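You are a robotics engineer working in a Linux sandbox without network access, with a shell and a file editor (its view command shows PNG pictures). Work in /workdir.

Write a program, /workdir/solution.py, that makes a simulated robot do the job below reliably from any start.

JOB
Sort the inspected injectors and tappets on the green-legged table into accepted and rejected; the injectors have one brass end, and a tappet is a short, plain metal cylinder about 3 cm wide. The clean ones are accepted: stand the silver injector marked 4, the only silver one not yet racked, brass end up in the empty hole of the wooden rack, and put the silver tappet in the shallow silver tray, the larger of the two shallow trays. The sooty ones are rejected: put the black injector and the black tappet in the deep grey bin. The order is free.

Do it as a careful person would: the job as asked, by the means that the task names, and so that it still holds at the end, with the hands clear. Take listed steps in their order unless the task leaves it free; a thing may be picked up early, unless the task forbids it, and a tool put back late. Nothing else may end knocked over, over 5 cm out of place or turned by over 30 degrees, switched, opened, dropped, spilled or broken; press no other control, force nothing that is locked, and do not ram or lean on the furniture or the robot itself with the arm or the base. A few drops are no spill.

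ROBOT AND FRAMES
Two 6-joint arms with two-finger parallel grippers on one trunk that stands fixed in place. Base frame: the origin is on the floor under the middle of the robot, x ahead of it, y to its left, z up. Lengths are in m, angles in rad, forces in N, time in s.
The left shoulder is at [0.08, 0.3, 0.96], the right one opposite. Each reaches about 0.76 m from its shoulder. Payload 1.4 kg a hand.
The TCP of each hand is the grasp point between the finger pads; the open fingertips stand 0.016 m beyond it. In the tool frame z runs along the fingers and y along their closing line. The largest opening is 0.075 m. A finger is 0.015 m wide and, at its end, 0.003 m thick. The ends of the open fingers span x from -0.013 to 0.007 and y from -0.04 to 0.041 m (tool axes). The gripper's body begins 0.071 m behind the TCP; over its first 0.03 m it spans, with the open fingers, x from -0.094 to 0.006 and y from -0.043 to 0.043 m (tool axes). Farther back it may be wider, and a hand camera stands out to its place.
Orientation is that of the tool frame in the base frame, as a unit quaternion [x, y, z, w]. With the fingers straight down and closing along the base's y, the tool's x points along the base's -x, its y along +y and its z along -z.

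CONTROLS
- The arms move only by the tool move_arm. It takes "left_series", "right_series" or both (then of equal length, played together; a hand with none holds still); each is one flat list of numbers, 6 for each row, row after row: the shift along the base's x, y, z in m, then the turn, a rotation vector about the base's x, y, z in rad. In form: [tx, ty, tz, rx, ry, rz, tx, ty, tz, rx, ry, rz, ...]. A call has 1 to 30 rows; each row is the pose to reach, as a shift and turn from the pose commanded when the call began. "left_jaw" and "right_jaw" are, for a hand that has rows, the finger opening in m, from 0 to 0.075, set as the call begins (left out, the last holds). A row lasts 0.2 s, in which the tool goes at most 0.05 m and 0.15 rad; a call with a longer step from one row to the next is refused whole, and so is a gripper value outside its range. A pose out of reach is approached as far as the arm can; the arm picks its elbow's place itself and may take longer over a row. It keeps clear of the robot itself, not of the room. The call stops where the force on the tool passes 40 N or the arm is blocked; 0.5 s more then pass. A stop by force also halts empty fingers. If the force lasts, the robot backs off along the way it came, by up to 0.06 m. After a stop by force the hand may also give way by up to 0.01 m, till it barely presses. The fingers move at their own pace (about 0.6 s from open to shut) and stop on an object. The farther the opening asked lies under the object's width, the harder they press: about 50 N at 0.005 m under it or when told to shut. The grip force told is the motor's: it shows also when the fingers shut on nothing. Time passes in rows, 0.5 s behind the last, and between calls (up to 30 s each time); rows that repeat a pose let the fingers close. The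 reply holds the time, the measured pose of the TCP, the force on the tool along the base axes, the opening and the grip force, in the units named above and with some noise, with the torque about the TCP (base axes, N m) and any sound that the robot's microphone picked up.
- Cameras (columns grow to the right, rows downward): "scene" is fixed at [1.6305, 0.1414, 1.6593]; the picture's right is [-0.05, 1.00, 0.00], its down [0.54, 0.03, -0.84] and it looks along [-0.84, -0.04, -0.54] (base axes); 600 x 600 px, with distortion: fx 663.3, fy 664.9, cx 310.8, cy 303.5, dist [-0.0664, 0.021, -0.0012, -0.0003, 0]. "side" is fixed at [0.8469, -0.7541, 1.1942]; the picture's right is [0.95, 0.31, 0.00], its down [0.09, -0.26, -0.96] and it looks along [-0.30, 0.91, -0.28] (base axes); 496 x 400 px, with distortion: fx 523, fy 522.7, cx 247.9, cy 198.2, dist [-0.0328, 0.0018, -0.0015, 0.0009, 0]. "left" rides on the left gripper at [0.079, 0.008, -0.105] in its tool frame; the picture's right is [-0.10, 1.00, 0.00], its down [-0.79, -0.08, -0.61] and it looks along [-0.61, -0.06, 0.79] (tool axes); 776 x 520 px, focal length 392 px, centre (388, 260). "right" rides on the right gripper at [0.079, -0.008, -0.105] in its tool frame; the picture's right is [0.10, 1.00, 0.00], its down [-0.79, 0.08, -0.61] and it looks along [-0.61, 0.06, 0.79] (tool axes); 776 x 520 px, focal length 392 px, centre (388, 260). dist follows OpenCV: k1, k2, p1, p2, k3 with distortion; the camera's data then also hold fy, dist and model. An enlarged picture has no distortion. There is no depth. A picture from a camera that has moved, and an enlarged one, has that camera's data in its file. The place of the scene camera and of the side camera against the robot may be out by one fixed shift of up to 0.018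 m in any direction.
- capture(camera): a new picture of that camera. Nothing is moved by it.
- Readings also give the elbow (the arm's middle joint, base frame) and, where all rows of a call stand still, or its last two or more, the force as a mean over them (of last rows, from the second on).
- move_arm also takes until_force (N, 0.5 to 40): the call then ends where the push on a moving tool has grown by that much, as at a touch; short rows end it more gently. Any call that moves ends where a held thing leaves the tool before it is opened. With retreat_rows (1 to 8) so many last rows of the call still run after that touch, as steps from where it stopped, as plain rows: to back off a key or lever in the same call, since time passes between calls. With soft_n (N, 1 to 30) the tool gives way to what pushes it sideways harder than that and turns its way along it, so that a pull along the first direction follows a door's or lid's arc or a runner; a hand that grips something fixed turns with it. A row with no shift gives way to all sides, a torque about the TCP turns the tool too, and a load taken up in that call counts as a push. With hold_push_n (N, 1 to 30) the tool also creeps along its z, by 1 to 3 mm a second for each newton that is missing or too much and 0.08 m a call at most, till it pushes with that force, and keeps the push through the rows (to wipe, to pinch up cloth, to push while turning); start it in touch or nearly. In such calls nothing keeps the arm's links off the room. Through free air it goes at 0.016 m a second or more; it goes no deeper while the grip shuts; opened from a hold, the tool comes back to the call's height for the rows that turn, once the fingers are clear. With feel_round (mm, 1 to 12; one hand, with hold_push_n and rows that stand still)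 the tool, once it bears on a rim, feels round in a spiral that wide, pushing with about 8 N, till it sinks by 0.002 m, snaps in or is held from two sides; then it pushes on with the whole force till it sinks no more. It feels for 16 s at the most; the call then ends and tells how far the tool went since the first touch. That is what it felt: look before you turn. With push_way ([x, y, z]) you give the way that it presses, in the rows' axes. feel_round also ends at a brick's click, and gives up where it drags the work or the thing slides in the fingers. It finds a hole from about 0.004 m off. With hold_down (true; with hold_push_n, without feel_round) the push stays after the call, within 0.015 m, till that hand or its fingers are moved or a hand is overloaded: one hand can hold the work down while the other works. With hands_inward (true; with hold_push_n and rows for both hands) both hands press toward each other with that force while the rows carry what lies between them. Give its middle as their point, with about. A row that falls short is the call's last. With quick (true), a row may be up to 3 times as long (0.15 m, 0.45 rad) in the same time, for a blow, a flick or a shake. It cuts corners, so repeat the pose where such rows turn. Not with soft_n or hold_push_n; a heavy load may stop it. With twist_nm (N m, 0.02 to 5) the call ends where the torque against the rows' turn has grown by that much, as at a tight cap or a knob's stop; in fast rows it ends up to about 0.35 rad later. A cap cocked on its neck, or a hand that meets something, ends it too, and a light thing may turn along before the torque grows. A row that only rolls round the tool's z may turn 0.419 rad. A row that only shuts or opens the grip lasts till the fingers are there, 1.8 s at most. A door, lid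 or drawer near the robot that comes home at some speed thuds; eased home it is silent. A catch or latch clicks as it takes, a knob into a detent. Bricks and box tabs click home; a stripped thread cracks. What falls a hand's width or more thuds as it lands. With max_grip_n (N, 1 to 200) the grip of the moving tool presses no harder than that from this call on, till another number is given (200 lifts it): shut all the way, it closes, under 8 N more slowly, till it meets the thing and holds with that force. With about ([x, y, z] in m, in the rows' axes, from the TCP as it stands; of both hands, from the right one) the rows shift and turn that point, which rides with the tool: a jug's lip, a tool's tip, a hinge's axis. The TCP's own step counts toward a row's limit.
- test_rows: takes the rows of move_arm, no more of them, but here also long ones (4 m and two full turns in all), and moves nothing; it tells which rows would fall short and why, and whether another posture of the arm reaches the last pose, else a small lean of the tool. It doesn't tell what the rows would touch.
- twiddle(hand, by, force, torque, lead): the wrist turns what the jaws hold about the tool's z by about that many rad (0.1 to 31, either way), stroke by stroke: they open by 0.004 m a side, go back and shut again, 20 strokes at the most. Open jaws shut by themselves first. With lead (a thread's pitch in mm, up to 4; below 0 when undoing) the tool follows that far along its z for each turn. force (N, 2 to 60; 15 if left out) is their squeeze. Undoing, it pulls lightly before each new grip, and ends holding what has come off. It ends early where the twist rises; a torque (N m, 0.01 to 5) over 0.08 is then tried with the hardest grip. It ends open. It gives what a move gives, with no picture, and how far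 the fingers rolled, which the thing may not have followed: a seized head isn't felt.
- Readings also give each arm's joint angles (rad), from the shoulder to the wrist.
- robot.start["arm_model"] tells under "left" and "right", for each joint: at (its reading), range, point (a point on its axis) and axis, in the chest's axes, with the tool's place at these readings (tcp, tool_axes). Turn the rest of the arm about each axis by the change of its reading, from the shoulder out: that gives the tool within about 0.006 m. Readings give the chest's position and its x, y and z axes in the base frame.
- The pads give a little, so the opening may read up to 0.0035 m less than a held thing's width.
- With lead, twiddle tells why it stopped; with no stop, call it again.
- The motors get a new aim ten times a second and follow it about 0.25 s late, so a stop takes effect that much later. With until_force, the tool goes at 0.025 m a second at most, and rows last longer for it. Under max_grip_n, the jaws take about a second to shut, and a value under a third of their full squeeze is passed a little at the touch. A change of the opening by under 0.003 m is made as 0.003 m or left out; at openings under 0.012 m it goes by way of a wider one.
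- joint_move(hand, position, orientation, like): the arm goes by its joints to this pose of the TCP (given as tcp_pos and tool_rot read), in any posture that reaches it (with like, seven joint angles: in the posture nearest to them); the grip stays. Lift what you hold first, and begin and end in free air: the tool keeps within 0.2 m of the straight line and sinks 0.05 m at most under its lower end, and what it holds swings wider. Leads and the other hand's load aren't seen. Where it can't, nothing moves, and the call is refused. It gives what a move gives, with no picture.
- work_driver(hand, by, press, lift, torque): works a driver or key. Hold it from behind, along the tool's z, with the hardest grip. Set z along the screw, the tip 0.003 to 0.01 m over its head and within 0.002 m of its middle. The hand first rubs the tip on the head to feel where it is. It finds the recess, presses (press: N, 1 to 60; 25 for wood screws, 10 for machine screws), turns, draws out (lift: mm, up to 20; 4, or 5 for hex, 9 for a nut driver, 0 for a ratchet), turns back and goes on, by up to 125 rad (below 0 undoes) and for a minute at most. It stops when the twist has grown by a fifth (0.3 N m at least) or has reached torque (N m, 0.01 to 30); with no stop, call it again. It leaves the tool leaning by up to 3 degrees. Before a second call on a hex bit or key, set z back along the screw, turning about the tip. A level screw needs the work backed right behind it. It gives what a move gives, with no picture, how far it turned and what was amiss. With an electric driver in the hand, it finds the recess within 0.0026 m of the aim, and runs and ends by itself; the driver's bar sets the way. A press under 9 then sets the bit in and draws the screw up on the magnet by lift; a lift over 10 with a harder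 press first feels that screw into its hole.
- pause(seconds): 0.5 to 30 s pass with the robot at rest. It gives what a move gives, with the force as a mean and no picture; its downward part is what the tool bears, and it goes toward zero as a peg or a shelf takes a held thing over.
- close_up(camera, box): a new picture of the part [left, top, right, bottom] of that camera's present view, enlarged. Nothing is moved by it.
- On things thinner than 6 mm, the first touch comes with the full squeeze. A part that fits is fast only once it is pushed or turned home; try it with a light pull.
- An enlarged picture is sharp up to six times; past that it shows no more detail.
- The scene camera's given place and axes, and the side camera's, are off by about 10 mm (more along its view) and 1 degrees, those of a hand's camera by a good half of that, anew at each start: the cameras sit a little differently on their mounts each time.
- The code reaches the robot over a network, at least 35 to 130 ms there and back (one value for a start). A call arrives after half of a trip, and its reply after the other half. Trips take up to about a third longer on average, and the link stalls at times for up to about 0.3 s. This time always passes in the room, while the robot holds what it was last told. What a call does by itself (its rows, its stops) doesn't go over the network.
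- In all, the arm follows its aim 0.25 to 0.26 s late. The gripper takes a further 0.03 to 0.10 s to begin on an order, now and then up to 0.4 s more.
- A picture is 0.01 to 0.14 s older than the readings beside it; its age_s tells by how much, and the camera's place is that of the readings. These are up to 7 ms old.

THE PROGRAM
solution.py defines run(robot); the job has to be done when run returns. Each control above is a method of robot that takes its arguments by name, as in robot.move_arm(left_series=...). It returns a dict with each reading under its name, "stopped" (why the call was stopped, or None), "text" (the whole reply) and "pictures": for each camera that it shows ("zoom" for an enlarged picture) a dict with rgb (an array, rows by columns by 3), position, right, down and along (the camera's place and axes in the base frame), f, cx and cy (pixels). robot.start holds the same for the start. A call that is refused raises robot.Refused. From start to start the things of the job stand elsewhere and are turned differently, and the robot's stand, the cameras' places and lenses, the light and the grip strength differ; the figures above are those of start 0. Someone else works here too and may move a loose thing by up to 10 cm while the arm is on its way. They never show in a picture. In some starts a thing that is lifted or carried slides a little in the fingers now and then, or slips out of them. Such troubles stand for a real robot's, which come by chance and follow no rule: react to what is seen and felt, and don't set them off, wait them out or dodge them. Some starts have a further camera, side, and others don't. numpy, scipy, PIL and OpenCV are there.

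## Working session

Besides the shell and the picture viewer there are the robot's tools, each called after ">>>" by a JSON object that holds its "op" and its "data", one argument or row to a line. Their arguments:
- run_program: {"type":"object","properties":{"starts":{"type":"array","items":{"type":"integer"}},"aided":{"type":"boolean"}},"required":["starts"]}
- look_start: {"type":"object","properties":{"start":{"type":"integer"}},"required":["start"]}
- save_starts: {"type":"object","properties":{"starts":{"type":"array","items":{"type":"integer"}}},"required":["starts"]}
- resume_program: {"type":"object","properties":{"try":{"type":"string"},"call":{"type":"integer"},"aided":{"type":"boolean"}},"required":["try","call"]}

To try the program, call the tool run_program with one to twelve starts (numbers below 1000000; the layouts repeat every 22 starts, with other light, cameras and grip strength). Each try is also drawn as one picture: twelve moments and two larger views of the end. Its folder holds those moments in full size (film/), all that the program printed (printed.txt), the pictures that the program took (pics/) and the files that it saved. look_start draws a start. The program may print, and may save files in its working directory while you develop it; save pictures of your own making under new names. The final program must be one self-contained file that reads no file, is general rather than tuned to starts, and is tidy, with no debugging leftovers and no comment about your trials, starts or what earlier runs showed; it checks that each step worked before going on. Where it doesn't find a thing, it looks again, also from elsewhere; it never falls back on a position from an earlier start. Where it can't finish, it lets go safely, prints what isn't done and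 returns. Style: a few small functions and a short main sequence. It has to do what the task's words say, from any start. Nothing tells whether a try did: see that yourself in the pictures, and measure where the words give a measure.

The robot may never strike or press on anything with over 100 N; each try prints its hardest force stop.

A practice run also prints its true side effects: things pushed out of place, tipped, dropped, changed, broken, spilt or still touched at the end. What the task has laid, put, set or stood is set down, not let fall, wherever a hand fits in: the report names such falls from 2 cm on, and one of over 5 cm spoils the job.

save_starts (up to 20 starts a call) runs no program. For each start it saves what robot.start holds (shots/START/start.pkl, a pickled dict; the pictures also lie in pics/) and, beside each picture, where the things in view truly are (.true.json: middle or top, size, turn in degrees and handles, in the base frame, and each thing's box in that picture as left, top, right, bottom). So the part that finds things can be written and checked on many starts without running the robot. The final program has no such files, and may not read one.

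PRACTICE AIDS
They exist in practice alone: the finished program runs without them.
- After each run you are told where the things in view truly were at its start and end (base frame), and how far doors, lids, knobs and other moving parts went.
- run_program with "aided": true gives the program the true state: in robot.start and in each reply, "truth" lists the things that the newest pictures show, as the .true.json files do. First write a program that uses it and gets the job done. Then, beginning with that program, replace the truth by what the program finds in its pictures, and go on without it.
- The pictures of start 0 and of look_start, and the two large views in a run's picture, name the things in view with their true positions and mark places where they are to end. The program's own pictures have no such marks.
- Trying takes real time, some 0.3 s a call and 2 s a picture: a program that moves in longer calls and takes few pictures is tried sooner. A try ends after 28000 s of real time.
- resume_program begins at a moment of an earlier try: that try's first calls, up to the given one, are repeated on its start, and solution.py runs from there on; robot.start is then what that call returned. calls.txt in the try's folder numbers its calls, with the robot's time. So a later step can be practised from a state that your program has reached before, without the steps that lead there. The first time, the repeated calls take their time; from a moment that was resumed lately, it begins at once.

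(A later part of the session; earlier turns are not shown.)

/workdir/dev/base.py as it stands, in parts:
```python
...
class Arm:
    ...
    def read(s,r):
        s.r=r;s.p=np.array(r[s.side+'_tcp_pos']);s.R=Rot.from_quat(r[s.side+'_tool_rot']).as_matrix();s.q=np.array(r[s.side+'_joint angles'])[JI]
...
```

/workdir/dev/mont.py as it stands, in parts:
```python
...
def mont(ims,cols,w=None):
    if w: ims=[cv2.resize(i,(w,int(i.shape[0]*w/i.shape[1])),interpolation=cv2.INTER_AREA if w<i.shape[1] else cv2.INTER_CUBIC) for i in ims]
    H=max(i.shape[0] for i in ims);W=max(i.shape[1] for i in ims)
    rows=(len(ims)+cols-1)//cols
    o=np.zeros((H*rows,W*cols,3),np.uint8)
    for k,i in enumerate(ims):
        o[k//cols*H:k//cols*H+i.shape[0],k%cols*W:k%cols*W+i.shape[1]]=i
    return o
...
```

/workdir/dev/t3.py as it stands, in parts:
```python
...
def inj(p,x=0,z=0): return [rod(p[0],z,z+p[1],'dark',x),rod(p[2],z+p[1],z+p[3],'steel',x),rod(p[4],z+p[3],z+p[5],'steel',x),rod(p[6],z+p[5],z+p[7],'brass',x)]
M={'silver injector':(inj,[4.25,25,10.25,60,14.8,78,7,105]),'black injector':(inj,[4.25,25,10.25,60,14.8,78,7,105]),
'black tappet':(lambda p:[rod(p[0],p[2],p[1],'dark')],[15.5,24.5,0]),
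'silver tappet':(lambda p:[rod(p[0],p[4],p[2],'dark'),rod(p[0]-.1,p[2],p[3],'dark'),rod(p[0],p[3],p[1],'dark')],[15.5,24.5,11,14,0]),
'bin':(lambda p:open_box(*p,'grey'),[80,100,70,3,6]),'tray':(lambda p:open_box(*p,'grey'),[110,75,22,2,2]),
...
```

```bash
cd /workdir; export OMP_NUM_THREADS=1 OPENBLAS_NUM_THREADS=1; cat dev/mont.py; cat > dev/s1.py <<'E'
from lib import *
LOG=pickle.load(open('runs/006_start17/log.pkl','rb'))[0]
ims=[np.ascontiguousarray(LOG[k]['pic']['rgb'][:,:,::-1]) for k in (0,1,6,10)]
cv2.imwrite('out/m.png',np.vstack([np.hstack(ims[:2]),np.hstack(ims[2:])]))
print(pickle.load(open('runs/006_start17/log.pkl','rb'))[2]['right'])
print([k for k in pickle.load(open('runs/006_start17/log.pkl','rb'))[1][0]['r']])
E
python dev/s1.py
```

```text
import sys,cv2,numpy as np
def mont(ims,cols,w=None):
    if w: ims=[cv2.resize(i,(w,int(i.shape[0]*w/i.shape[1])),interpolation=cv2.INTER_AREA if w<i.shape[1] else cv2.INTER_CUBIC) for i in ims]
    H=max(i.shape[0] for i in ims);W=max(i.shape[1] for i in ims)
    rows=(len(ims)+cols-1)//cols
    o=np.zeros((H*rows,W*cols,3),np.uint8)
    for k,i in enumerate(ims):
        o[k//cols*H:k//cols*H+i.shape[0],k%cols*W:k%cols*W+i.shape[1]]=i
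    return o
if __name__=='__main__':
    out,cols,w=sys.argv[1],int(sys.argv[2]),int(sys.argv[3])
    ims=[]
    for f in sys.argv[4:]:
        i=cv2.imread(f); cv2.putText(i,f[-32:],(5,18),0,0.55,(0,255,255),2); ims.append(i)
    cv2.imwrite(out,mont(ims,cols,w))
{'at': [-0.00489, 0.466, 0.0, 1.63084, 1.04371, 1.57848, -0.00436], 'range': [[-2.58309, 3.01942], [-1.53589, 2.05949], [0.0, 0.0], [0.03491, 3.05433], [-1.53589, 1.53589], [0.03491, 3.10669], [-2.05949, 2.05949]], 'point': [[0.06, -0.3, -0.0409], [0.08, -0.3001, 0.0], [0.08, -0.3001, 0.0], [0.1986, -0.3007, 0.2358], [0.4406, -0.3018, 0.1647], [0.4802, -0.3021, 0.0907], [0.4407, -0.3021, 0.0554]], 'axis': [[0.0, 0.0, 1.0], [0.0049, 1.0, 0.0], [0.0, 0.0, 0.0], [0.0049, 1.0, 0.0], [0.0049, 1.0, 0.0], [-1.0, 0.0049, -0.001], [0.0009, -0.0076, -1.0]], 'slides': [False, False, False, False, False, False, False], 'tcp': [0.3968, -0.3031, -0.0757], 'tool_axes': [[-1.0, 0.0006, -0.0009], [0.0006, 1.0, -0.0076], [0.0009, -0.0076, -1.0]]}
['stopped', 'time', 'left_tcp_pos', 'left_tool_rot', 'left_force', 'left_moment', 'left_gripper_width', 'left_finger_force', 'left_joint angles', 'left_elbow', 'right_tcp_pos', 'right_tool_rot', 'right_force', 'right_moment', 'right_gripper_width', 'right_finger_force', 'right_joint angles', 'right_elbow', "left joints allow a turn about the tool's z of", 'chest position', 'chest axes', 'truth']
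```

View /workdir/out/m.png

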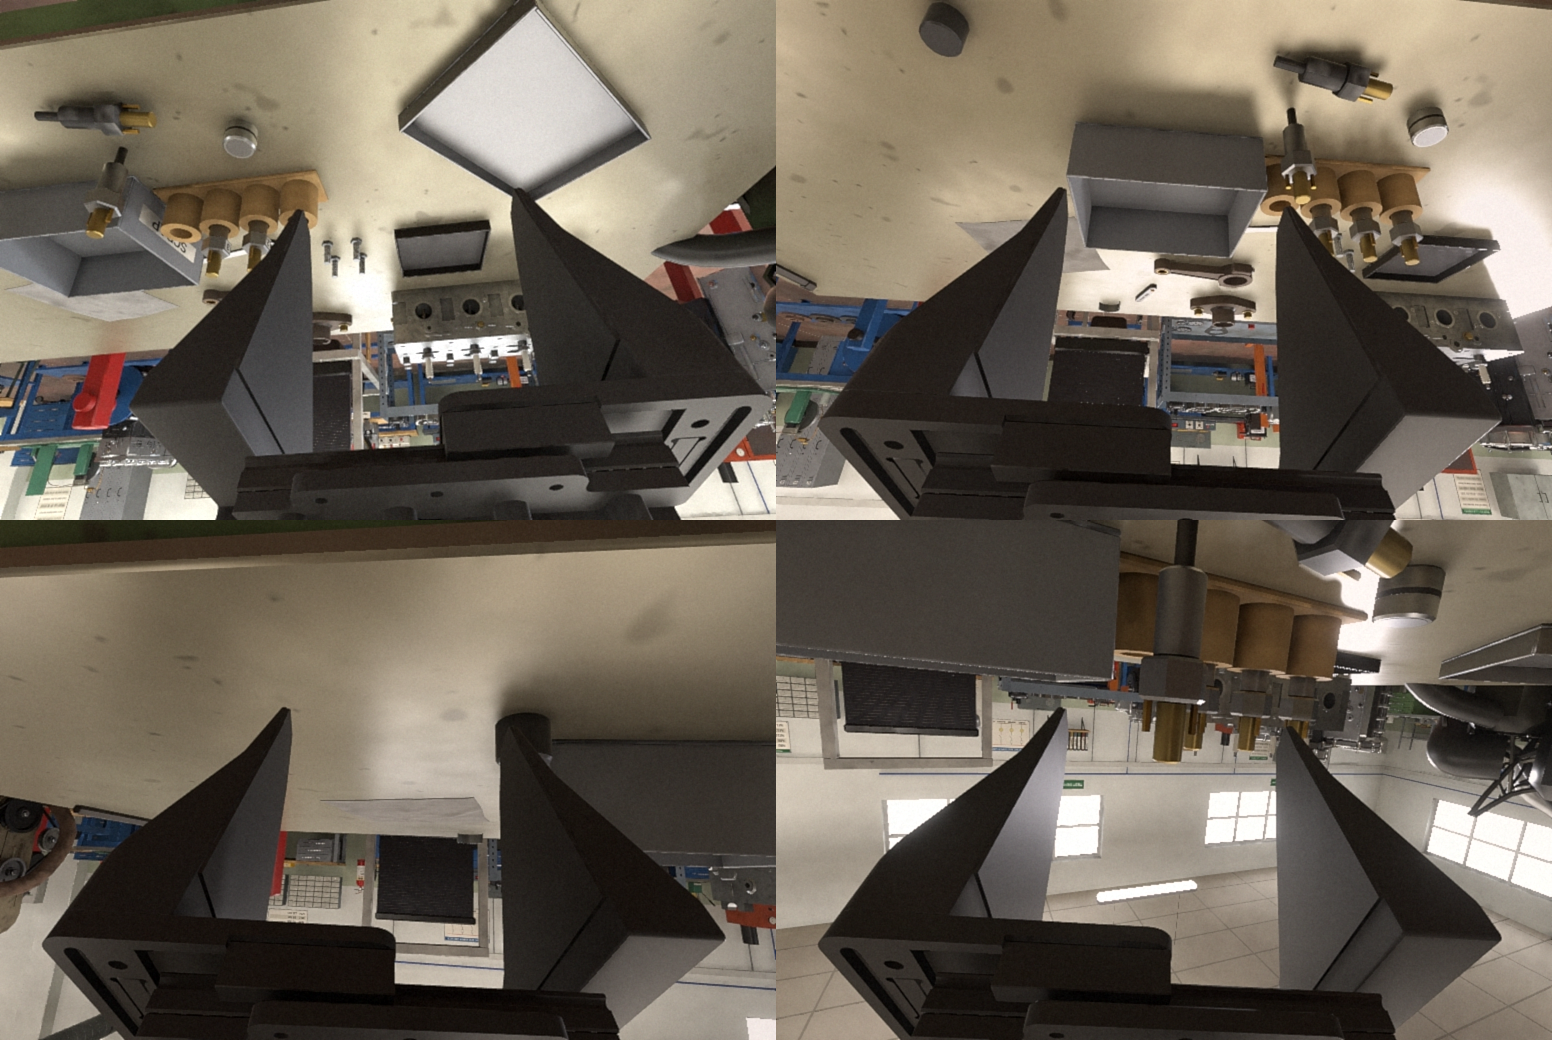

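```bash
cd /workdir; cat > src/a_shapes.py <<'E'
import itertools

import cv2
import numpy as np
from scipy.spatial.transform import Rotation

TABLE_Z = 0.85
UP = np.array([0.0, 0.0, 1.0])


# ---------------------------------------------------------------- geometry

def turn(vectors):
    vectors = np.asarray(vectors, float)
    return Rotation.from_rotvec(vectors.reshape(-1, 3)).as_matrix().reshape(vectors.shape[:-1] + (3, 3))


def unit(v):
    return v / (np.linalg.norm(v, axis=-1, keepdims=True) + 1e-12)


def grid(*axes):
    return np.stack(np.meshgrid(*axes, indexing="ij"), -1).reshape(-1, len(axes))


def pose(position=(0, 0, 0), rotation=np.eye(3)):
    """A 4 x 4 pose, or a stack of them."""
    position, rotation = np.asarray(position, float), np.asarray(rotation)
    out = np.zeros(np.broadcast_shapes(position.shape[:-1], rotation.shape[:-2]) + (4, 4))
    out[..., :3, :3], out[..., :3, 3], out[..., 3, 3] = rotation, position, 1
    return out


def spun(axis, degrees):
    """Poses that are only turned, about axis 0, 1 or 2."""
    return pose(rotation=turn(np.radians(degrees)[..., None] * np.eye(3)[axis]))


def apply(frame, points):
    return points @ np.swapaxes(frame[..., :3, :3], -1, -2) + frame[..., None, :3, 3]


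def nudged(frame, step):
    """The frame shifted by step[:3] and turned about its own origin by step[3:]."""
    return pose(frame[..., :3, 3] + step[..., :3], turn(step[..., 3:]) @ frame[..., :3, :3])


def step_between(a, b):
    twist = Rotation.from_matrix(b[..., :3, :3] @ a[:3, :3].T).as_rotvec()
    return np.concatenate([b[..., :3, 3] - a[:3, 3], twist], -1)


def spread(millimetres, degrees):
    """How far a pose may be off, along and about the three axes."""
    return np.r_[np.ones(3) * millimetres / 1000, np.radians(np.ones(3) * degrees)]


# ---------------------------------------------------------------- shapes (drawn in mm)

class Solid:
    """A convex body between two rings of corners, with its faces and edges."""

    def __init__(self, ring0, ring1, colour, drawn=True):
        a, b = np.array(ring0) / 1000, np.array(ring1) / 1000
        a2, b2, n = np.roll(a, -1, 0), np.roll(b, -1, 0), len(a)
        self.corners, self.colour, self.drawn = np.r_[a, b], colour, drawn
        self.centre = self.corners.mean(0)
        on_face = np.r_[a, a[:1], b[:1]]
        normals = unit(np.r_[np.cross(a2 - a, b - a), [np.cross(r[1] - r[0], r[2] - r[0]) for r in (a, b)]])
        self.normals = normals * np.sign(((on_face - self.centre) * normals).sum(1))[:, None]
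        self.offsets = (self.normals * on_face).sum(1)
        k = np.arange(n)
        self.edges = np.stack([np.r_[a, b, a], np.r_[a2, b2, b]], 1)
        self.faces = np.stack([np.r_[k, k, k], np.r_[[n] * n, [n + 1] * n, (k - 1) % n]], 1)
        self.sharp = self.normals[self.faces].prod(1).sum(1) < 0.7

    def seen_edges(self, eye):
        front = (self.normals @ eye > self.offsets)[self.faces].sum(1)
        return self.edges[self.drawn & ((front == 1) | (front == 2) & self.sharp)]

    def hides(self, eye, points):
        a = self.normals @ eye - self.offsets + 4e-4
        b = points @ self.normals.T - self.offsets + 4e-4
        t = a / (a - b + 1e-12)
        enter = np.where(a > 0, np.where(b < 0, t, 2), 0).max(1)
        return enter < np.where((a <= 0) & (b > 0), t, 1).min(1)


def rod(radius, z0, z1, colour, x=0):
    a = np.arange(20) * np.pi / 10
    return Solid(*[np.c_[x + radius * np.cos(a), radius * np.sin(a), np.full(20, z)] for z in (z0, z1)], colour)


def oblong(xs, ys, z):
    return [(xs[i], ys[j], z) for i, j in ((0, 0), (1, 0), (1, 1), (0, 1))]


def box(xs, ys, zs, colour="dark"):
    return Solid(oblong(xs, ys, zs[0]), oblong(xs, ys, zs[1]), colour)


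def open_box(x, y, height, wall, floor):
    sides = [((s * x, s * (x - wall)), (-y, y)) for s in (-1, 1)] + [((-x, x), (s * y, s * (y - wall))) for s in (-1, 1)]
    return [box((-x, x), (-y, y), (0, floor), "grey")] + [box(*side, (0, height), "grey") for side in sides]


def injector(colour, x=0, z=0):
    """Nozzle, body, hexagon and brass end, from the tip up."""
    return [rod(4.25, z, z + 25, "dark", x), rod(10.3, z + 25, z + 60, colour, x),
            rod(14.8, z + 60, z + 78, colour, x), rod(6.8, z + 78, z + 105, "warm", x)]


def rack():
    """A plate with four tubes; the one at x = 72 is empty."""
    solids = [box((-100, 100), (-29, 29), (0, 6), "warm"), rod(12.5, 49, 50.5, "warm", 72)]
    solids += [rod(21.5, 6, 50, "warm", x) for x in (-72, -24, 24, 72)]
    return solids + [s for x in (-72, -24, 24) for s in injector("steel", x, 6)]


def fingers(opening):
    """The fingers in the tool frame; only the edges of their outline are drawn."""
    solids, half = [], opening * 500
    for s in (-1, 1):
        tip, middle, root = (oblong(xs, (s * half, s * (half + thick)), z) for xs, thick, z in
                             (((-5.6, 6.3), 2.6, 16), ((-26.9, 6.9), 7, -11.4), ((-41.4, 7.6), 20.3, -45)))
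        solids += [Solid(tip, middle, "dark", np.isin(range(12), (0, 1, 2, 3, 8, 10, 11))),
                   Solid(middle, root, "dark", np.isin(range(12), (8, 10, 11)))]
    return solids


SHAPES = {
    "rack": rack(),
    "bin": open_box(80, 100, 70, 3, 6),
    "tray": open_box(110, 75, 22, 2, 2),
    "silver injector": injector("steel"),
    "black injector": injector("dark"),
    "silver tappet": [rod(15.4, 0, 10.4, "steel"), rod(15.4, 13.1, 24.6, "steel"), rod(15.3, 10.4, 13.1, "steel")],
    "black tappet": [rod(15.4, 0, 24.6, "dark")],
}
E
cat > src/b_vision.py <<'E'


# ---------------------------------------------------------------- pictures

def soft(x):
    return 0.5 + 0.5 * np.tanh(x)


class View:
    """A hand camera's picture. frame is the camera's pose; near holds the bodies that ride with it."""

    def __init__(self, picture):
        axes = np.array([picture["right"], picture["down"], picture["along"]]).T
        self.frame = pose(picture["position"], Rotation.from_matrix(axes).as_matrix())
        self.f, self.middle = picture["f"], np.array([picture["cx"], picture["cy"]]) - 0.5
        above_palm = picture["rgb"][:375].astype(np.float32)
        r, g, b = np.moveaxis(np.log(cv2.GaussianBlur(above_palm, (0, 0), 0.8) + 20), 2, 0)
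        self.tones = np.dstack([(r + g + b) / 3, 2 * (r - b), 2 * (r - g)])
        self.size = np.array(r.shape[::-1])
        self.near = []
        dx, dy = (cv2.Sobel(self.tones, -1, *k, scale=1 / 8) for k in ((1, 0), (0, 1)))
        xx, xy, yy = (dx * dx).sum(2), (dx * dy).sum(2), (dy * dy).sum(2)
        clear, angle = (xx + yy) / (xx + yy + 0.002), np.arctan2(2 * xy, xx - yy)
        self.edges = np.array([clear * np.maximum(np.cos(angle - k * np.pi / 4), 0) ** 2 for k in range(8)], np.float32)

    def project(self, points):
        local = (points - self.frame[:3, 3]) @ self.frame[:3, :3]
        return local[..., :2] / np.maximum(local[..., 2:], 0.01) * self.f + self.middle

    def cells(self, points):
        """The rows and columns that show the points."""
        pixels = np.clip(self.project(points).round(), 0, self.size - 1).astype(int)
        return pixels[..., 1], pixels[..., 0]

    def shows(self, points, bodies):
        """Which points lie in the picture with none of the (solids, pose) bodies before them."""
        pixels = self.project(points)
        seen = ((pixels > 3) & (pixels < self.size - 4)).all(-1)
        for solids, frame in bodies + [(solids, self.frame @ frame) for solids, frame in self.near]:
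            back = np.linalg.inv(frame)
            eye, local = (back @ self.frame)[:3, 3], apply(back, points)
            for solid in solids:
                seen[seen] = ~solid.hides(eye, local[seen])
        return seen

    def outline(self, bodies, others=(), spacing=4.0):
        """Points along the bodies' visible edges, their normals in the picture, and whose they are."""
        edges = [apply(frame, np.concatenate([s.seen_edges((np.linalg.inv(frame) @ self.frame)[:3, 3]) for s in solids]))
                 for solids, frame in bodies]
        owner = np.repeat(np.arange(len(edges)), [len(e) for e in edges])
        edges = np.concatenate(edges)
        along = np.diff(np.clip(self.project(edges), -500, 1300), axis=1)[:, 0]
        total = np.r_[0, np.cumsum(np.linalg.norm(along, axis=1) + 1e-6)]
        where = np.interp(np.arange(spacing / 2, total[-1], spacing), total, np.arange(len(total)))
        k = where.astype(int)
        ways = edges[k, 1] - edges[k, 0]
        points = edges[k, 0] + (where - k)[:, None] * ways
        normals = unit(self.project(points + 1e-3 * ways) - self.project(points))[:, ::-1] * [1, -1]
        seen = self.shows(points, [*bodies, *others])
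        return points[seen], normals[seen], owner[k][seen]

    def nearest_edges(self, pixels, normals, reach):
        """For each pixel: how far along its normal the nearest clear edge lies, and how clear it is."""
        steps = np.arange(-reach - 1, reach + 1.01, 0.5)
        lines = pixels[:, None] + steps[:, None] * normals[:, None]
        side = 1.2 * normals[:, None, ::-1] * [1, -1]
        tones = sum(cv2.remap(self.tones, np.float32(lines + k * side), None, cv2.INTER_LINEAR,
                              borderMode=cv2.BORDER_REPLICATE) for k in (-1, 0, 1)) / 3
        slope = np.linalg.norm(tones[:, 2:] - tones[:, :-2], axis=2)
        left, mid, right, steps = slope[:, :-2], slope[:, 1:-1], slope[:, 2:], steps[2:-2]
        clear = np.where((mid > left) & (mid >= right), mid / (mid + 0.06), 0)
        pick = np.arange(len(pixels)), (clear * np.exp(-(steps / reach) ** 2)).argmax(1)
        fine = 0.25 * (right - left)[pick] / np.maximum((2 * mid - left - right)[pick], 1e-6)
        return steps[pick[1]] + np.clip(fine, -0.25, 0.25), clear[pick]


def directions(normals):
    return np.round(np.arctan2(normals[:, 1], normals[:, 0]) * 8 / np.pi).astype(int) % 8


def blurred(maps, width):
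    return np.array([cv2.GaussianBlur(m, (0, 0), width) for m in maps])


def best_guess(view, bodies, pivot, slack, others=()):
    """Of many moves of the bodies about the pivot within the slack, the one that best meets the edges."""
    points, normals, _ = view.outline(bodies, others)
    if len(points) < 15:
        return np.eye(4)
    pick = np.linspace(0, len(points) - 1, 250).astype(int)
    local, way = apply(np.linalg.inv(pivot), points[pick]), directions(normals[pick])
    random, best = np.random.default_rng(0), np.zeros((1, 6))
    for scale, width in ((1.3, 4), (0.4, 2.5), (0.15, 1.5)):
        steps = np.r_[best, best[random.integers(len(best), size=2000)] + scale * random.normal(size=(2000, 6))]
        moved = nudged(pivot, steps * slack)
        score = blurred(view.edges, width)[(way, *view.cells(apply(moved, local)))].mean(1)
        order = np.argsort(0.002 * (steps ** 2).sum(1) - score)
        best = steps[order[:12]]
    return moved[order[0]] @ np.linalg.inv(pivot)


def fit(view, bodies, slacks, camera_slack, others=(), reaches=(8, 5, 3, 2, 2)):
    """Move the camera and the bodies, each within its slack, onto the picture's edges.

    Returns the bodies' poses, the share of each one's outline that is met, and that outline's length.
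    """
    frames = starts = np.array([view.frame] + [frame for _, frame in bodies])
    scale = np.concatenate([camera_slack, *slacks])
    gone = np.zeros(len(scale))
    for reach in reaches:
        points, normals, owner = view.outline([(b[0], frame) for b, frame in zip(bodies, frames[1:])], others)
        if len(points) < 8:
            return frames[1:], np.zeros(len(bodies)), np.zeros(len(bodies))
        pixels = view.project(points)
        miss, clear = view.nearest_edges(pixels, normals, reach)
        pull = np.stack([((view.project(points + 1e-5 * e) - pixels) * normals).sum(1) for e in np.eye(3)], 1) / 1e-5
        slope = np.hstack([np.c_[pull, np.cross(points - frame[:3, 3], pull)] * ((owner == k - 1)[:, None] if k else -1)
                           for k, frame in enumerate(frames)]) * scale
        miss = miss + slope @ gone
        for width in reach / np.arange(1, 5):
            weighted = slope.T * clear ** 2 / (1 + ((miss - slope @ gone) / width) ** 2) ** 2 / (1 + reach / 2)
            gone = np.linalg.solve(weighted @ slope + np.eye(len(gone)), weighted @ miss)
        frames = nudged(starts, (gone * scale).reshape(-1, 6))
        view.frame = frames[0]
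    count = np.bincount(owner, minlength=len(bodies))
    met = np.bincount(owner, (abs(miss - slope @ gone) < 1.3) * clear, len(bodies))
    return frames[1:], met / np.maximum(count, 1), count
E
cat > dev/lib.py <<'E'
import sys,pickle,glob,json,time,os
os.environ['OMP_NUM_THREADS']=os.environ['OPENBLAS_NUM_THREADS']='1'
sys.path.insert(0,'/workdir/dev')
from mont import mont
for _f in sorted(glob.glob('/workdir/src/[a-y]_*.py')): exec(compile(open(_f).read(),_f,'exec'))
np.set_printoptions(linewidth=200,suppress=True,precision=1)
NAMES={'diesel injector':'silver injector','sooty injector':'black injector','bucket tappet':'silver tappet','sooty tappet':'black tappet','parts bin':'bin','tappet tray':'tray','injector rack':'rack'}
def truth_poses(*lists):
    o={}
    for L in lists:
      for t in L or []:
        if t['name']=='injector rack fourth hole' and 'rack' not in o: o['rack']=pose([t['top'][0],t['top'][1]+.072,.85],turn([0,0,-np.pi/2]))
        if t['name'] not in NAMES or (t['name']=='diesel injector' and t['centre'][2]>0.905): continue
        n=NAMES[t['name']];c=np.array(t['centre']);y=np.radians(t['yaw'])
        if n=='black injector':
            R=turn([0,0,y])@turn([0,np.radians(90-5),0]); o[n]=pose(np.r_[c[:2],.8628]-R[:,2]*.0525,R)
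        else: o[n]=pose([c[0],c[1],.85],turn([0,0,y]))
    return o
def draw(view,rgb,bodies,scale=1,col=(0,0,255),im=None):
    if im is None: im=cv2.resize(np.ascontiguousarray((255*(rgb[:375,:,::-1]/255)**.7).astype(np.uint8)),None,fx=scale,fy=scale,interpolation=cv2.INTER_CUBIC)
    if bodies:
        p,_,_=view.outline(bodies,spacing=3/scale)
        for u in (view.project(p)+.5)*scale-.5: cv2.circle(im,(int(round(u[0])),int(round(u[1]))),0,col,-1)
    return im
E
cat > dev/c1.py <<'E'
from lib import *
def calib(start,side):
    v=View(start['pictures'][side]); tool=pose(start[side+'_tcp_pos'],Rotation.from_quat(start[side+'_tool_rot']).as_matrix())
    told=v.frame.copy()
    B=[(fingers(start[side+'_gripper_width']),tool)]
    mv=best_guess(v,B,tool,spread(6,1)); v.frame=np.linalg.inv(mv)@v.frame
    _,m,n=fit(v,B,[np.zeros(6)],spread(6,1.5))
    return np.linalg.inv(tool)@v.frame,np.linalg.inv(tool)@told,m[0],n[0]
if __name__=='__main__':
  t=time.time();D=[];M=[]
  for s in range(40):
    st=pickle.load(open(f'shots/{s}/start.pkl','rb'))
    for side in('left','right'):
        m,nom,ma,n=calib(st,side); D.append(step_between(nom,m)*np.r_[[1000]*3,[57.3]*3]); M.append(ma)
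  D=np.array(D);print(time.time()-t,D.mean(0),D.std(0),abs(D).max(0),(np.sort(M)*100)[[0,1,2,3,5,10,40,79]])
E
python dev/c1.py
```

```text
11.756887912750244 [-0.1  0.7  0.9 -0.   0.   0.1] [4.5 3.2 6.3 0.4 0.3 0.4] [12.4 11.1 14.5  1.3  0.8  1.1] [71.3 72.  72.3 72.5 74.  75.4 77.5 80.5]
```

```bash
cd /workdir; cat > src/c_search.py <<'E'


# ---------------------------------------------------------------- finding a thing in a picture

YAWS = spun(2, np.arange(0, 360, 7.5))
STANDING = YAWS[:1]
LYING_INJECTOR = YAWS @ pose((-0.052, 0, 0.0083)) @ spun(1, 85.2)
LYING_TAPPET = YAWS[:24:2] @ pose((-0.0123, 0, 0.0154)) @ spun(1, 90)
RESTS = {  # how a thing is to be expected, and how else it can come to rest
    "rack": [YAWS], "bin": [YAWS[:24]], "tray": [YAWS[:24]],
    "silver injector": [STANDING, LYING_INJECTOR], "black injector": [LYING_INJECTOR, STANDING],
    "silver tappet": [STANDING, LYING_TAPPET], "black tappet": [STANDING, LYING_TAPPET],
}
WORK_AREA = grid(np.arange(0.48, 0.84, 0.07), np.arange(-0.56, 0.57, 0.07), [TABLE_Z])
NEWLY_FOUND = spread((20, 20, 0.3), (0.2, 0.2, 10))


def evidence(view, known):
    """Maps of how much each pixel is like each colour, and of the edges that no known body explains."""
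    table = grid(np.arange(0.54, 0.8, 0.01), np.arange(-0.5, 0.5, 0.01), [TABLE_Z])
    table = view.tones[view.cells(table[view.shows(table, known)])]
    light, warmth, _ = np.moveaxis(view.tones - np.median(table if len(table) > 20 else view.tones[0], 0), 2, 0)
    warm, cool = soft((warmth - 0.3) / 0.15), soft((-warmth - 0.12) / 0.12)
    dark = soft((-light - 0.4) / 0.2) * (1 - warm)
    dull = np.maximum(cool, soft((-light - 0.25) / 0.2) * (1 - warm))
    colours = {"warm": warm, "dark": dark, "grey": dull, "steel": dull}
    edges = view.edges.copy()
    explained = known + [(solids, view.frame @ frame) for solids, frame in view.near]
    points, normals, _ = view.outline(explained, spacing=1)
    taken = np.zeros(edges.shape, np.uint8)
    for offset in (-1, 0, 1):
        taken[((directions(normals) + offset) % 8, *view.cells(points))] = 1
    edges *= [1 - cv2.dilate(t, np.ones((5, 5))) for t in taken]
    return colours, edges


def colour_scores(view, colours, solids, frames):
    probes = [(s.colour, (s.centre + corner) / 2) for s in solids for corner in s.corners[::len(s.corners) // 8]]
    probes = probes[::len(probes) // 24 + 1]
    rows, columns = view.cells(apply(frames, np.array([point for _, point in probes])))
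    return np.mean([colours[colour][rows[..., k], columns[..., k]] for k, (colour, _) in enumerate(probes)], 0)


def proposals(view, solids, rests, colours, edges):
    """The poses on the table at which the shape's colours and edges best meet the picture."""
    large = np.ptp(solids[0].corners) > 0.1
    steps = np.arange(-0.035, 0.035, 0.005 if large else 0.0025)
    shifts, edges, found = grid(steps, steps, [0]), blurred(edges, 3 if large else 1.6), []
    pixels = view.project(WORK_AREA)
    for spot, rest in itertools.product(WORK_AREA[((pixels > -80) & (pixels < view.size + 80)).all(1)], rests):
        frame = pose(spot) @ rest
        colour = colour_scores(view, colours, solids, pose(frame[:3, 3] + shifts, frame[:3, :3]))
        likely = colour > 0.55
        points, normals, _ = view.outline([(solids, frame)], spacing=9 if large else 4) if likely.any() else ([], 0, 0)
        if len(points) > 8:
            score = colour[likely] * edges[(directions(normals), *view.cells(points + shifts[likely, None]))].mean(1)
            found.append((score.max(), pose(shifts[likely][score.argmax()]) @ frame))
    return sorted(found, key=lambda f: -f[0])[:5]
E
cat > dev/d1.py <<'E'
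from lib import *
from c1 import calib
ims=[]
for s in map(int,sys.argv[1:]):
    LOG=pickle.load(open(f'runs/006_start{s}/log.pkl','rb'))[0]
    st=pickle.load(open(f'shots/{s}/start.pkl','rb'))
    T=truth_poses(LOG[0]['truth'],LOG[0]['now'],LOG[1]['now'])
    for l in LOG[1::-1]:
        mount=calib(st,l['side'])[0]
        v=View(l['pic']); v.frame=prior=pose(l['p'],l['R'])@mount; v.near=[(fingers(l['w']),np.linalg.inv(mount))]
        known={}; slack=spread(8,2.5)
        for name in SHAPES:
            t=time.time(); K=[(SHAPES[n],known[n]) for n in known]
            col,ed=evidence(v,K); P=proposals(v,SHAPES[name],RESTS[name][0],col,ed); cam=v.frame; R=[]
            for sc,F in P:
                v.frame=cam
                f,m,n=fit(v,[(SHAPES[name],F)],[NEWLY_FOUND],slack,K,(12,8,5,3,2,2) if name in('rack','bin','tray') else (5,3,2,2))
                R.append((m[0],n[0],sc,colour_scores(v,col,SHAPES[name],f[0]),f[0],v.frame))
            R.sort(key=lambda r:-r[0]); v.frame=cam
            print(s,l['side'][0],'%-15s %.1fs'%(name,time.time()-t),' | '.join('m%.2f n%3d s%.2f c%.2f d%3d'%(*r[:4],np.linalg.norm(r[4][:2,3]-T[name][:2,3])*1000) for r in R[:3]))
            if R and R[0][0]>.5:
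                known[name]=R[0][4]; v.frame=R[0][5]; slack=spread(1,.3)
        ims.append(draw(v,l['pic']['rgb'],[(SHAPES[n],known[n]) for n in known]))
cv2.imwrite('out/m.png',mont(ims,2))
E
python dev/d1.py 1 17 19
```

```text
1 r rack            2.0s m0.62 n465 s0.18 c0.62 d  8 | m0.62 n468 s0.19 c0.60 d  7 | m0.54 n462 s0.17 c0.65 d 47
1 r bin             2.4s m0.57 n482 s0.26 c0.96 d  6 | m0.56 n483 s0.35 c0.96 d  6 | m0.42 n430 s0.27 c0.95 d 31
1 r tray            2.4s m0.67 n297 s0.37 c0.93 d 15 | m0.67 n297 s0.31 c0.93 d 15 | m0.62 n304 s0.33 c0.94 d 17
1 r silver injector 0.2s m0.65 n 88 s0.25 c0.91 d 10 | m0.65 n 87 s0.29 c0.91 d 10 | m0.36 n 42 s0.14 c0.70 d255
1 r black injector  3.4s m0.59 n107 s0.34 c0.67 d  5 | m0.58 n107 s0.31 c0.67 d  5 | m0.40 n111 s0.29 c0.77 d  9
1 r silver tappet   0.2s m0.39 n116 s0.39 c0.99 d538 | m0.38 n 41 s0.32 c1.00 d251 | m0.32 n 36 s0.32 c0.99 d236
1 r black tappet    0.1s m0.56 n 53 s0.54 c0.89 d  2 | m0.00 n  0 s0.18 c0.95 d275 | m0.00 n  0 s0.16 c0.73 d477
1 l rack            2.1s m0.66 n431 s0.20 c0.57 d  3 | m0.66 n433 s0.18 c0.57 d  2 | m0.64 n431 s0.17 c0.57 d  5
1 l bin             2.6s m0.37 n430 s0.27 c0.90 d438 | m0.37 n430 s0.32 c0.90 d437 | m0.36 n377 s0.28 c0.83 d470
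1 l tray            2.3s m0.68 n434 s0.52 c0.97 d  7 | m0.68 n434 s0.51 c0.97 d  7 | m0.61 n272 s0.38 c0.78 d174
1 l silver injector 0.2s m0.54 n 96 s0.40 c0.95 d  8 | m0.53 n 97 s0.40 c0.95 d  8 | m0.33 n 54 s0.15 c0.69 d366
1 l black injector  3.4s m0.51 n 50 s0.20 c0.73 d509 | m0.49 n 46 s0.20 c0.72 d520 | m0.44 n 55 s0.21 c0.74 d414
1 l silver tappet   0.2s m0.71 n103 s0.48 c0.93 d  6 | m0.36 n 44 s0.26 c0.99 d269 | m0.34 n 47 s0.32 c0.99 d260
1 l black tappet    0.2s m0.49 n 16 s0.16 c0.77 d701 | m0.49 n 18 s0.15 c0.81 d223 | m0.27 n 36 s0.13 c0.85 d180
17 r rack            2.3s m0.57 n459 s0.15 c0.56 d  4 | m0.57 n459 s0.17 c0.56 d  4 | m0.57 n459 s0.16 c0.56 d  4
17 r bin             3.1s m0.55 n481 s0.26 c0.97 d  5 | m0.55 n480 s0.39 c0.97 d  5 | m0.54 n480 s0.27 c0.97 d  5
17 r tray            3.2s m0.47 n218 s0.24 c0.83 d281 | m0.32 n270 s0.26 c0.93 d254 | m0.31 n274 s0.23 c0.93 d255
17 r silver injector 0.2s m0.64 n 91 s0.34 c0.91 d  4 | m0.39 n 44 s0.15 c0.72 d255 | m0.30 n 93 s0.14 c0.72 d 18
17 r black injector  5.0s m0.64 n117 s0.36 c0.84 d  3 | m0.45 n119 s0.25 c0.85 d  4 | m0.44 n115 s0.29 c0.78 d  6
17 r silver tappet   0.3s m0.73 n 92 s0.44 c0.91 d  4 | m0.42 n 95 s0.33 c0.88 d 13 | m0.37 n 94 s0.35 c0.99 d440
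17 r black tappet    0.2s m0.60 n 52 s0.51 c0.96 d  5 | m0.35 n 37 s0.23 c0.96 d 17 | m0.32 n 29 s0.21 c0.77 d710
17 l rack            2.3s m0.65 n409 s0.17 c0.56 d  9 | m0.64 n412 s0.18 c0.55 d  7 | m0.64 n412 s0.20 c0.55 d  8
17 l bin             2.8s m0.54 n430 s0.29 c0.90 d 15 | m0.54 n430 s0.25 c0.90 d 15 | m0.48 n429 s0.22 c0.90 d 13
17 l tray            3.1s m0.59 n592 s0.31 c0.93 d  4 | m0.50 n588 s0.48 c0.94 d  4 | m0.37 n575 s0.33 c0.89 d  7
17 l silver injector 0.2s m0.54 n 92 s0.36 c0.91 d 13 | m0.40 n 91 s0.12 c0.65 d 38 | m0.40 n 61 s0.18 c0.73 d357
17 l black injector  4.2s m0.56 n105 s0.40 c0.86 d 12 | m0.47 n 61 s0.28 c0.74 d495 | m0.46 n 61 s0.29 c0.75 d495
17 l silver tappet   0.2s m0.64 n 85 s0.34 c0.82 d  9 | m0.52 n 53 s0.32 c0.92 d345 | m0.51 n 52 s0.41 c0.94 d274
17 l black tappet    0.2s m0.41 n 26 s0.27 c0.83 d657 | m0.34 n 27 s0.28 c0.89 d754 | m0.34 n 27 s0.21 c0.89 d754
19 r rack            2.1s m0.48 n365 s0.17 c0.58 d 33 | m0.46 n443 s0.18 c0.63 d 77 | m0.46 n440 s0.17 c0.63 d 78
19 r bin             2.8s m0.45 n350 s0.28 c0.94 d 61 | m0.45 n350 s0.30 c0.94 d 62 | m0.43 n355 s0.30 c0.94 d 77
19 r tray            2.5s m0.49 n292 s0.32 c0.99 d 82 | m0.49 n292 s0.36 c0.99 d 82 | m0.49 n291 s0.36 c0.99 d 83
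19 r silver injector 0.1s m0.57 n 12 s0.17 c0.73 d287 | m0.51 n 65 s0.23 c0.70 d 31 | m0.45 n 65 s0.16 c0.55 d225
19 r black injector  2.8s m0.55 n 24 s0.37 c0.78 d354 | m0.48 n 32 s0.24 c0.73 d326 | m0.46 n 32 s0.25 c0.65 d234
19 r silver tappet   0.2s m0.38 n 50 s0.37 c0.99 d206 | m0.37 n 78 s0.42 c0.99 d590 | m0.37 n 78 s0.43 c0.99 d590
19 r black tappet    0.1s m0.59 n 36 s0.49 c0.86 d 44 | m0.46 n 25 s0.23 c0.66 d643 | m0.46 n 25 s0.21 c0.66 d643
19 l rack            2.0s m0.64 n398 s0.17 c0.61 d 15 | m0.64 n398 s0.18 c0.61 d 12 | m0.64 n396 s0.17 c0.61 d 11
19 l bin             2.2s m0.42 n325 s0.34 c0.97 d470 | m0.40 n363 s0.35 c0.96 d451 | m0.40 n367 s0.35 c0.96 d448
19 l tray            2.7s m0.66 n387 s0.46 c0.97 d 16 | m0.66 n387 s0.46 c0.97 d 16 | m0.66 n387 s0.41 c0.97 d 16
19 l silver injector 0.2s m0.56 n 83 s0.32 c0.94 d 18 | m0.56 n 83 s0.37 c0.94 d 18 | m0.36 n 50 s0.15 c0.64 d465
19 l black injector  4.4s m0.54 n 21 s0.32 c0.66 d 21 | m0.36 n 68 s0.39 c0.60 d668 | m0.33 n106 s0.33 c0.60 d504
19 l silver tappet   0.3s m0.76 n 72 s0.46 c0.93 d 12 | m0.51 n 76 s0.32 c0.87 d 13 | m0.48 n 22 s0.35 c0.94 d488
19 l black tappet    0.2s m0.56 n 11 s0.27 c0.90 d120 | m0.54 n 14 s0.17 c0.79 d714 | m0.33 n 26 s0.32 c0.69 d716
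```

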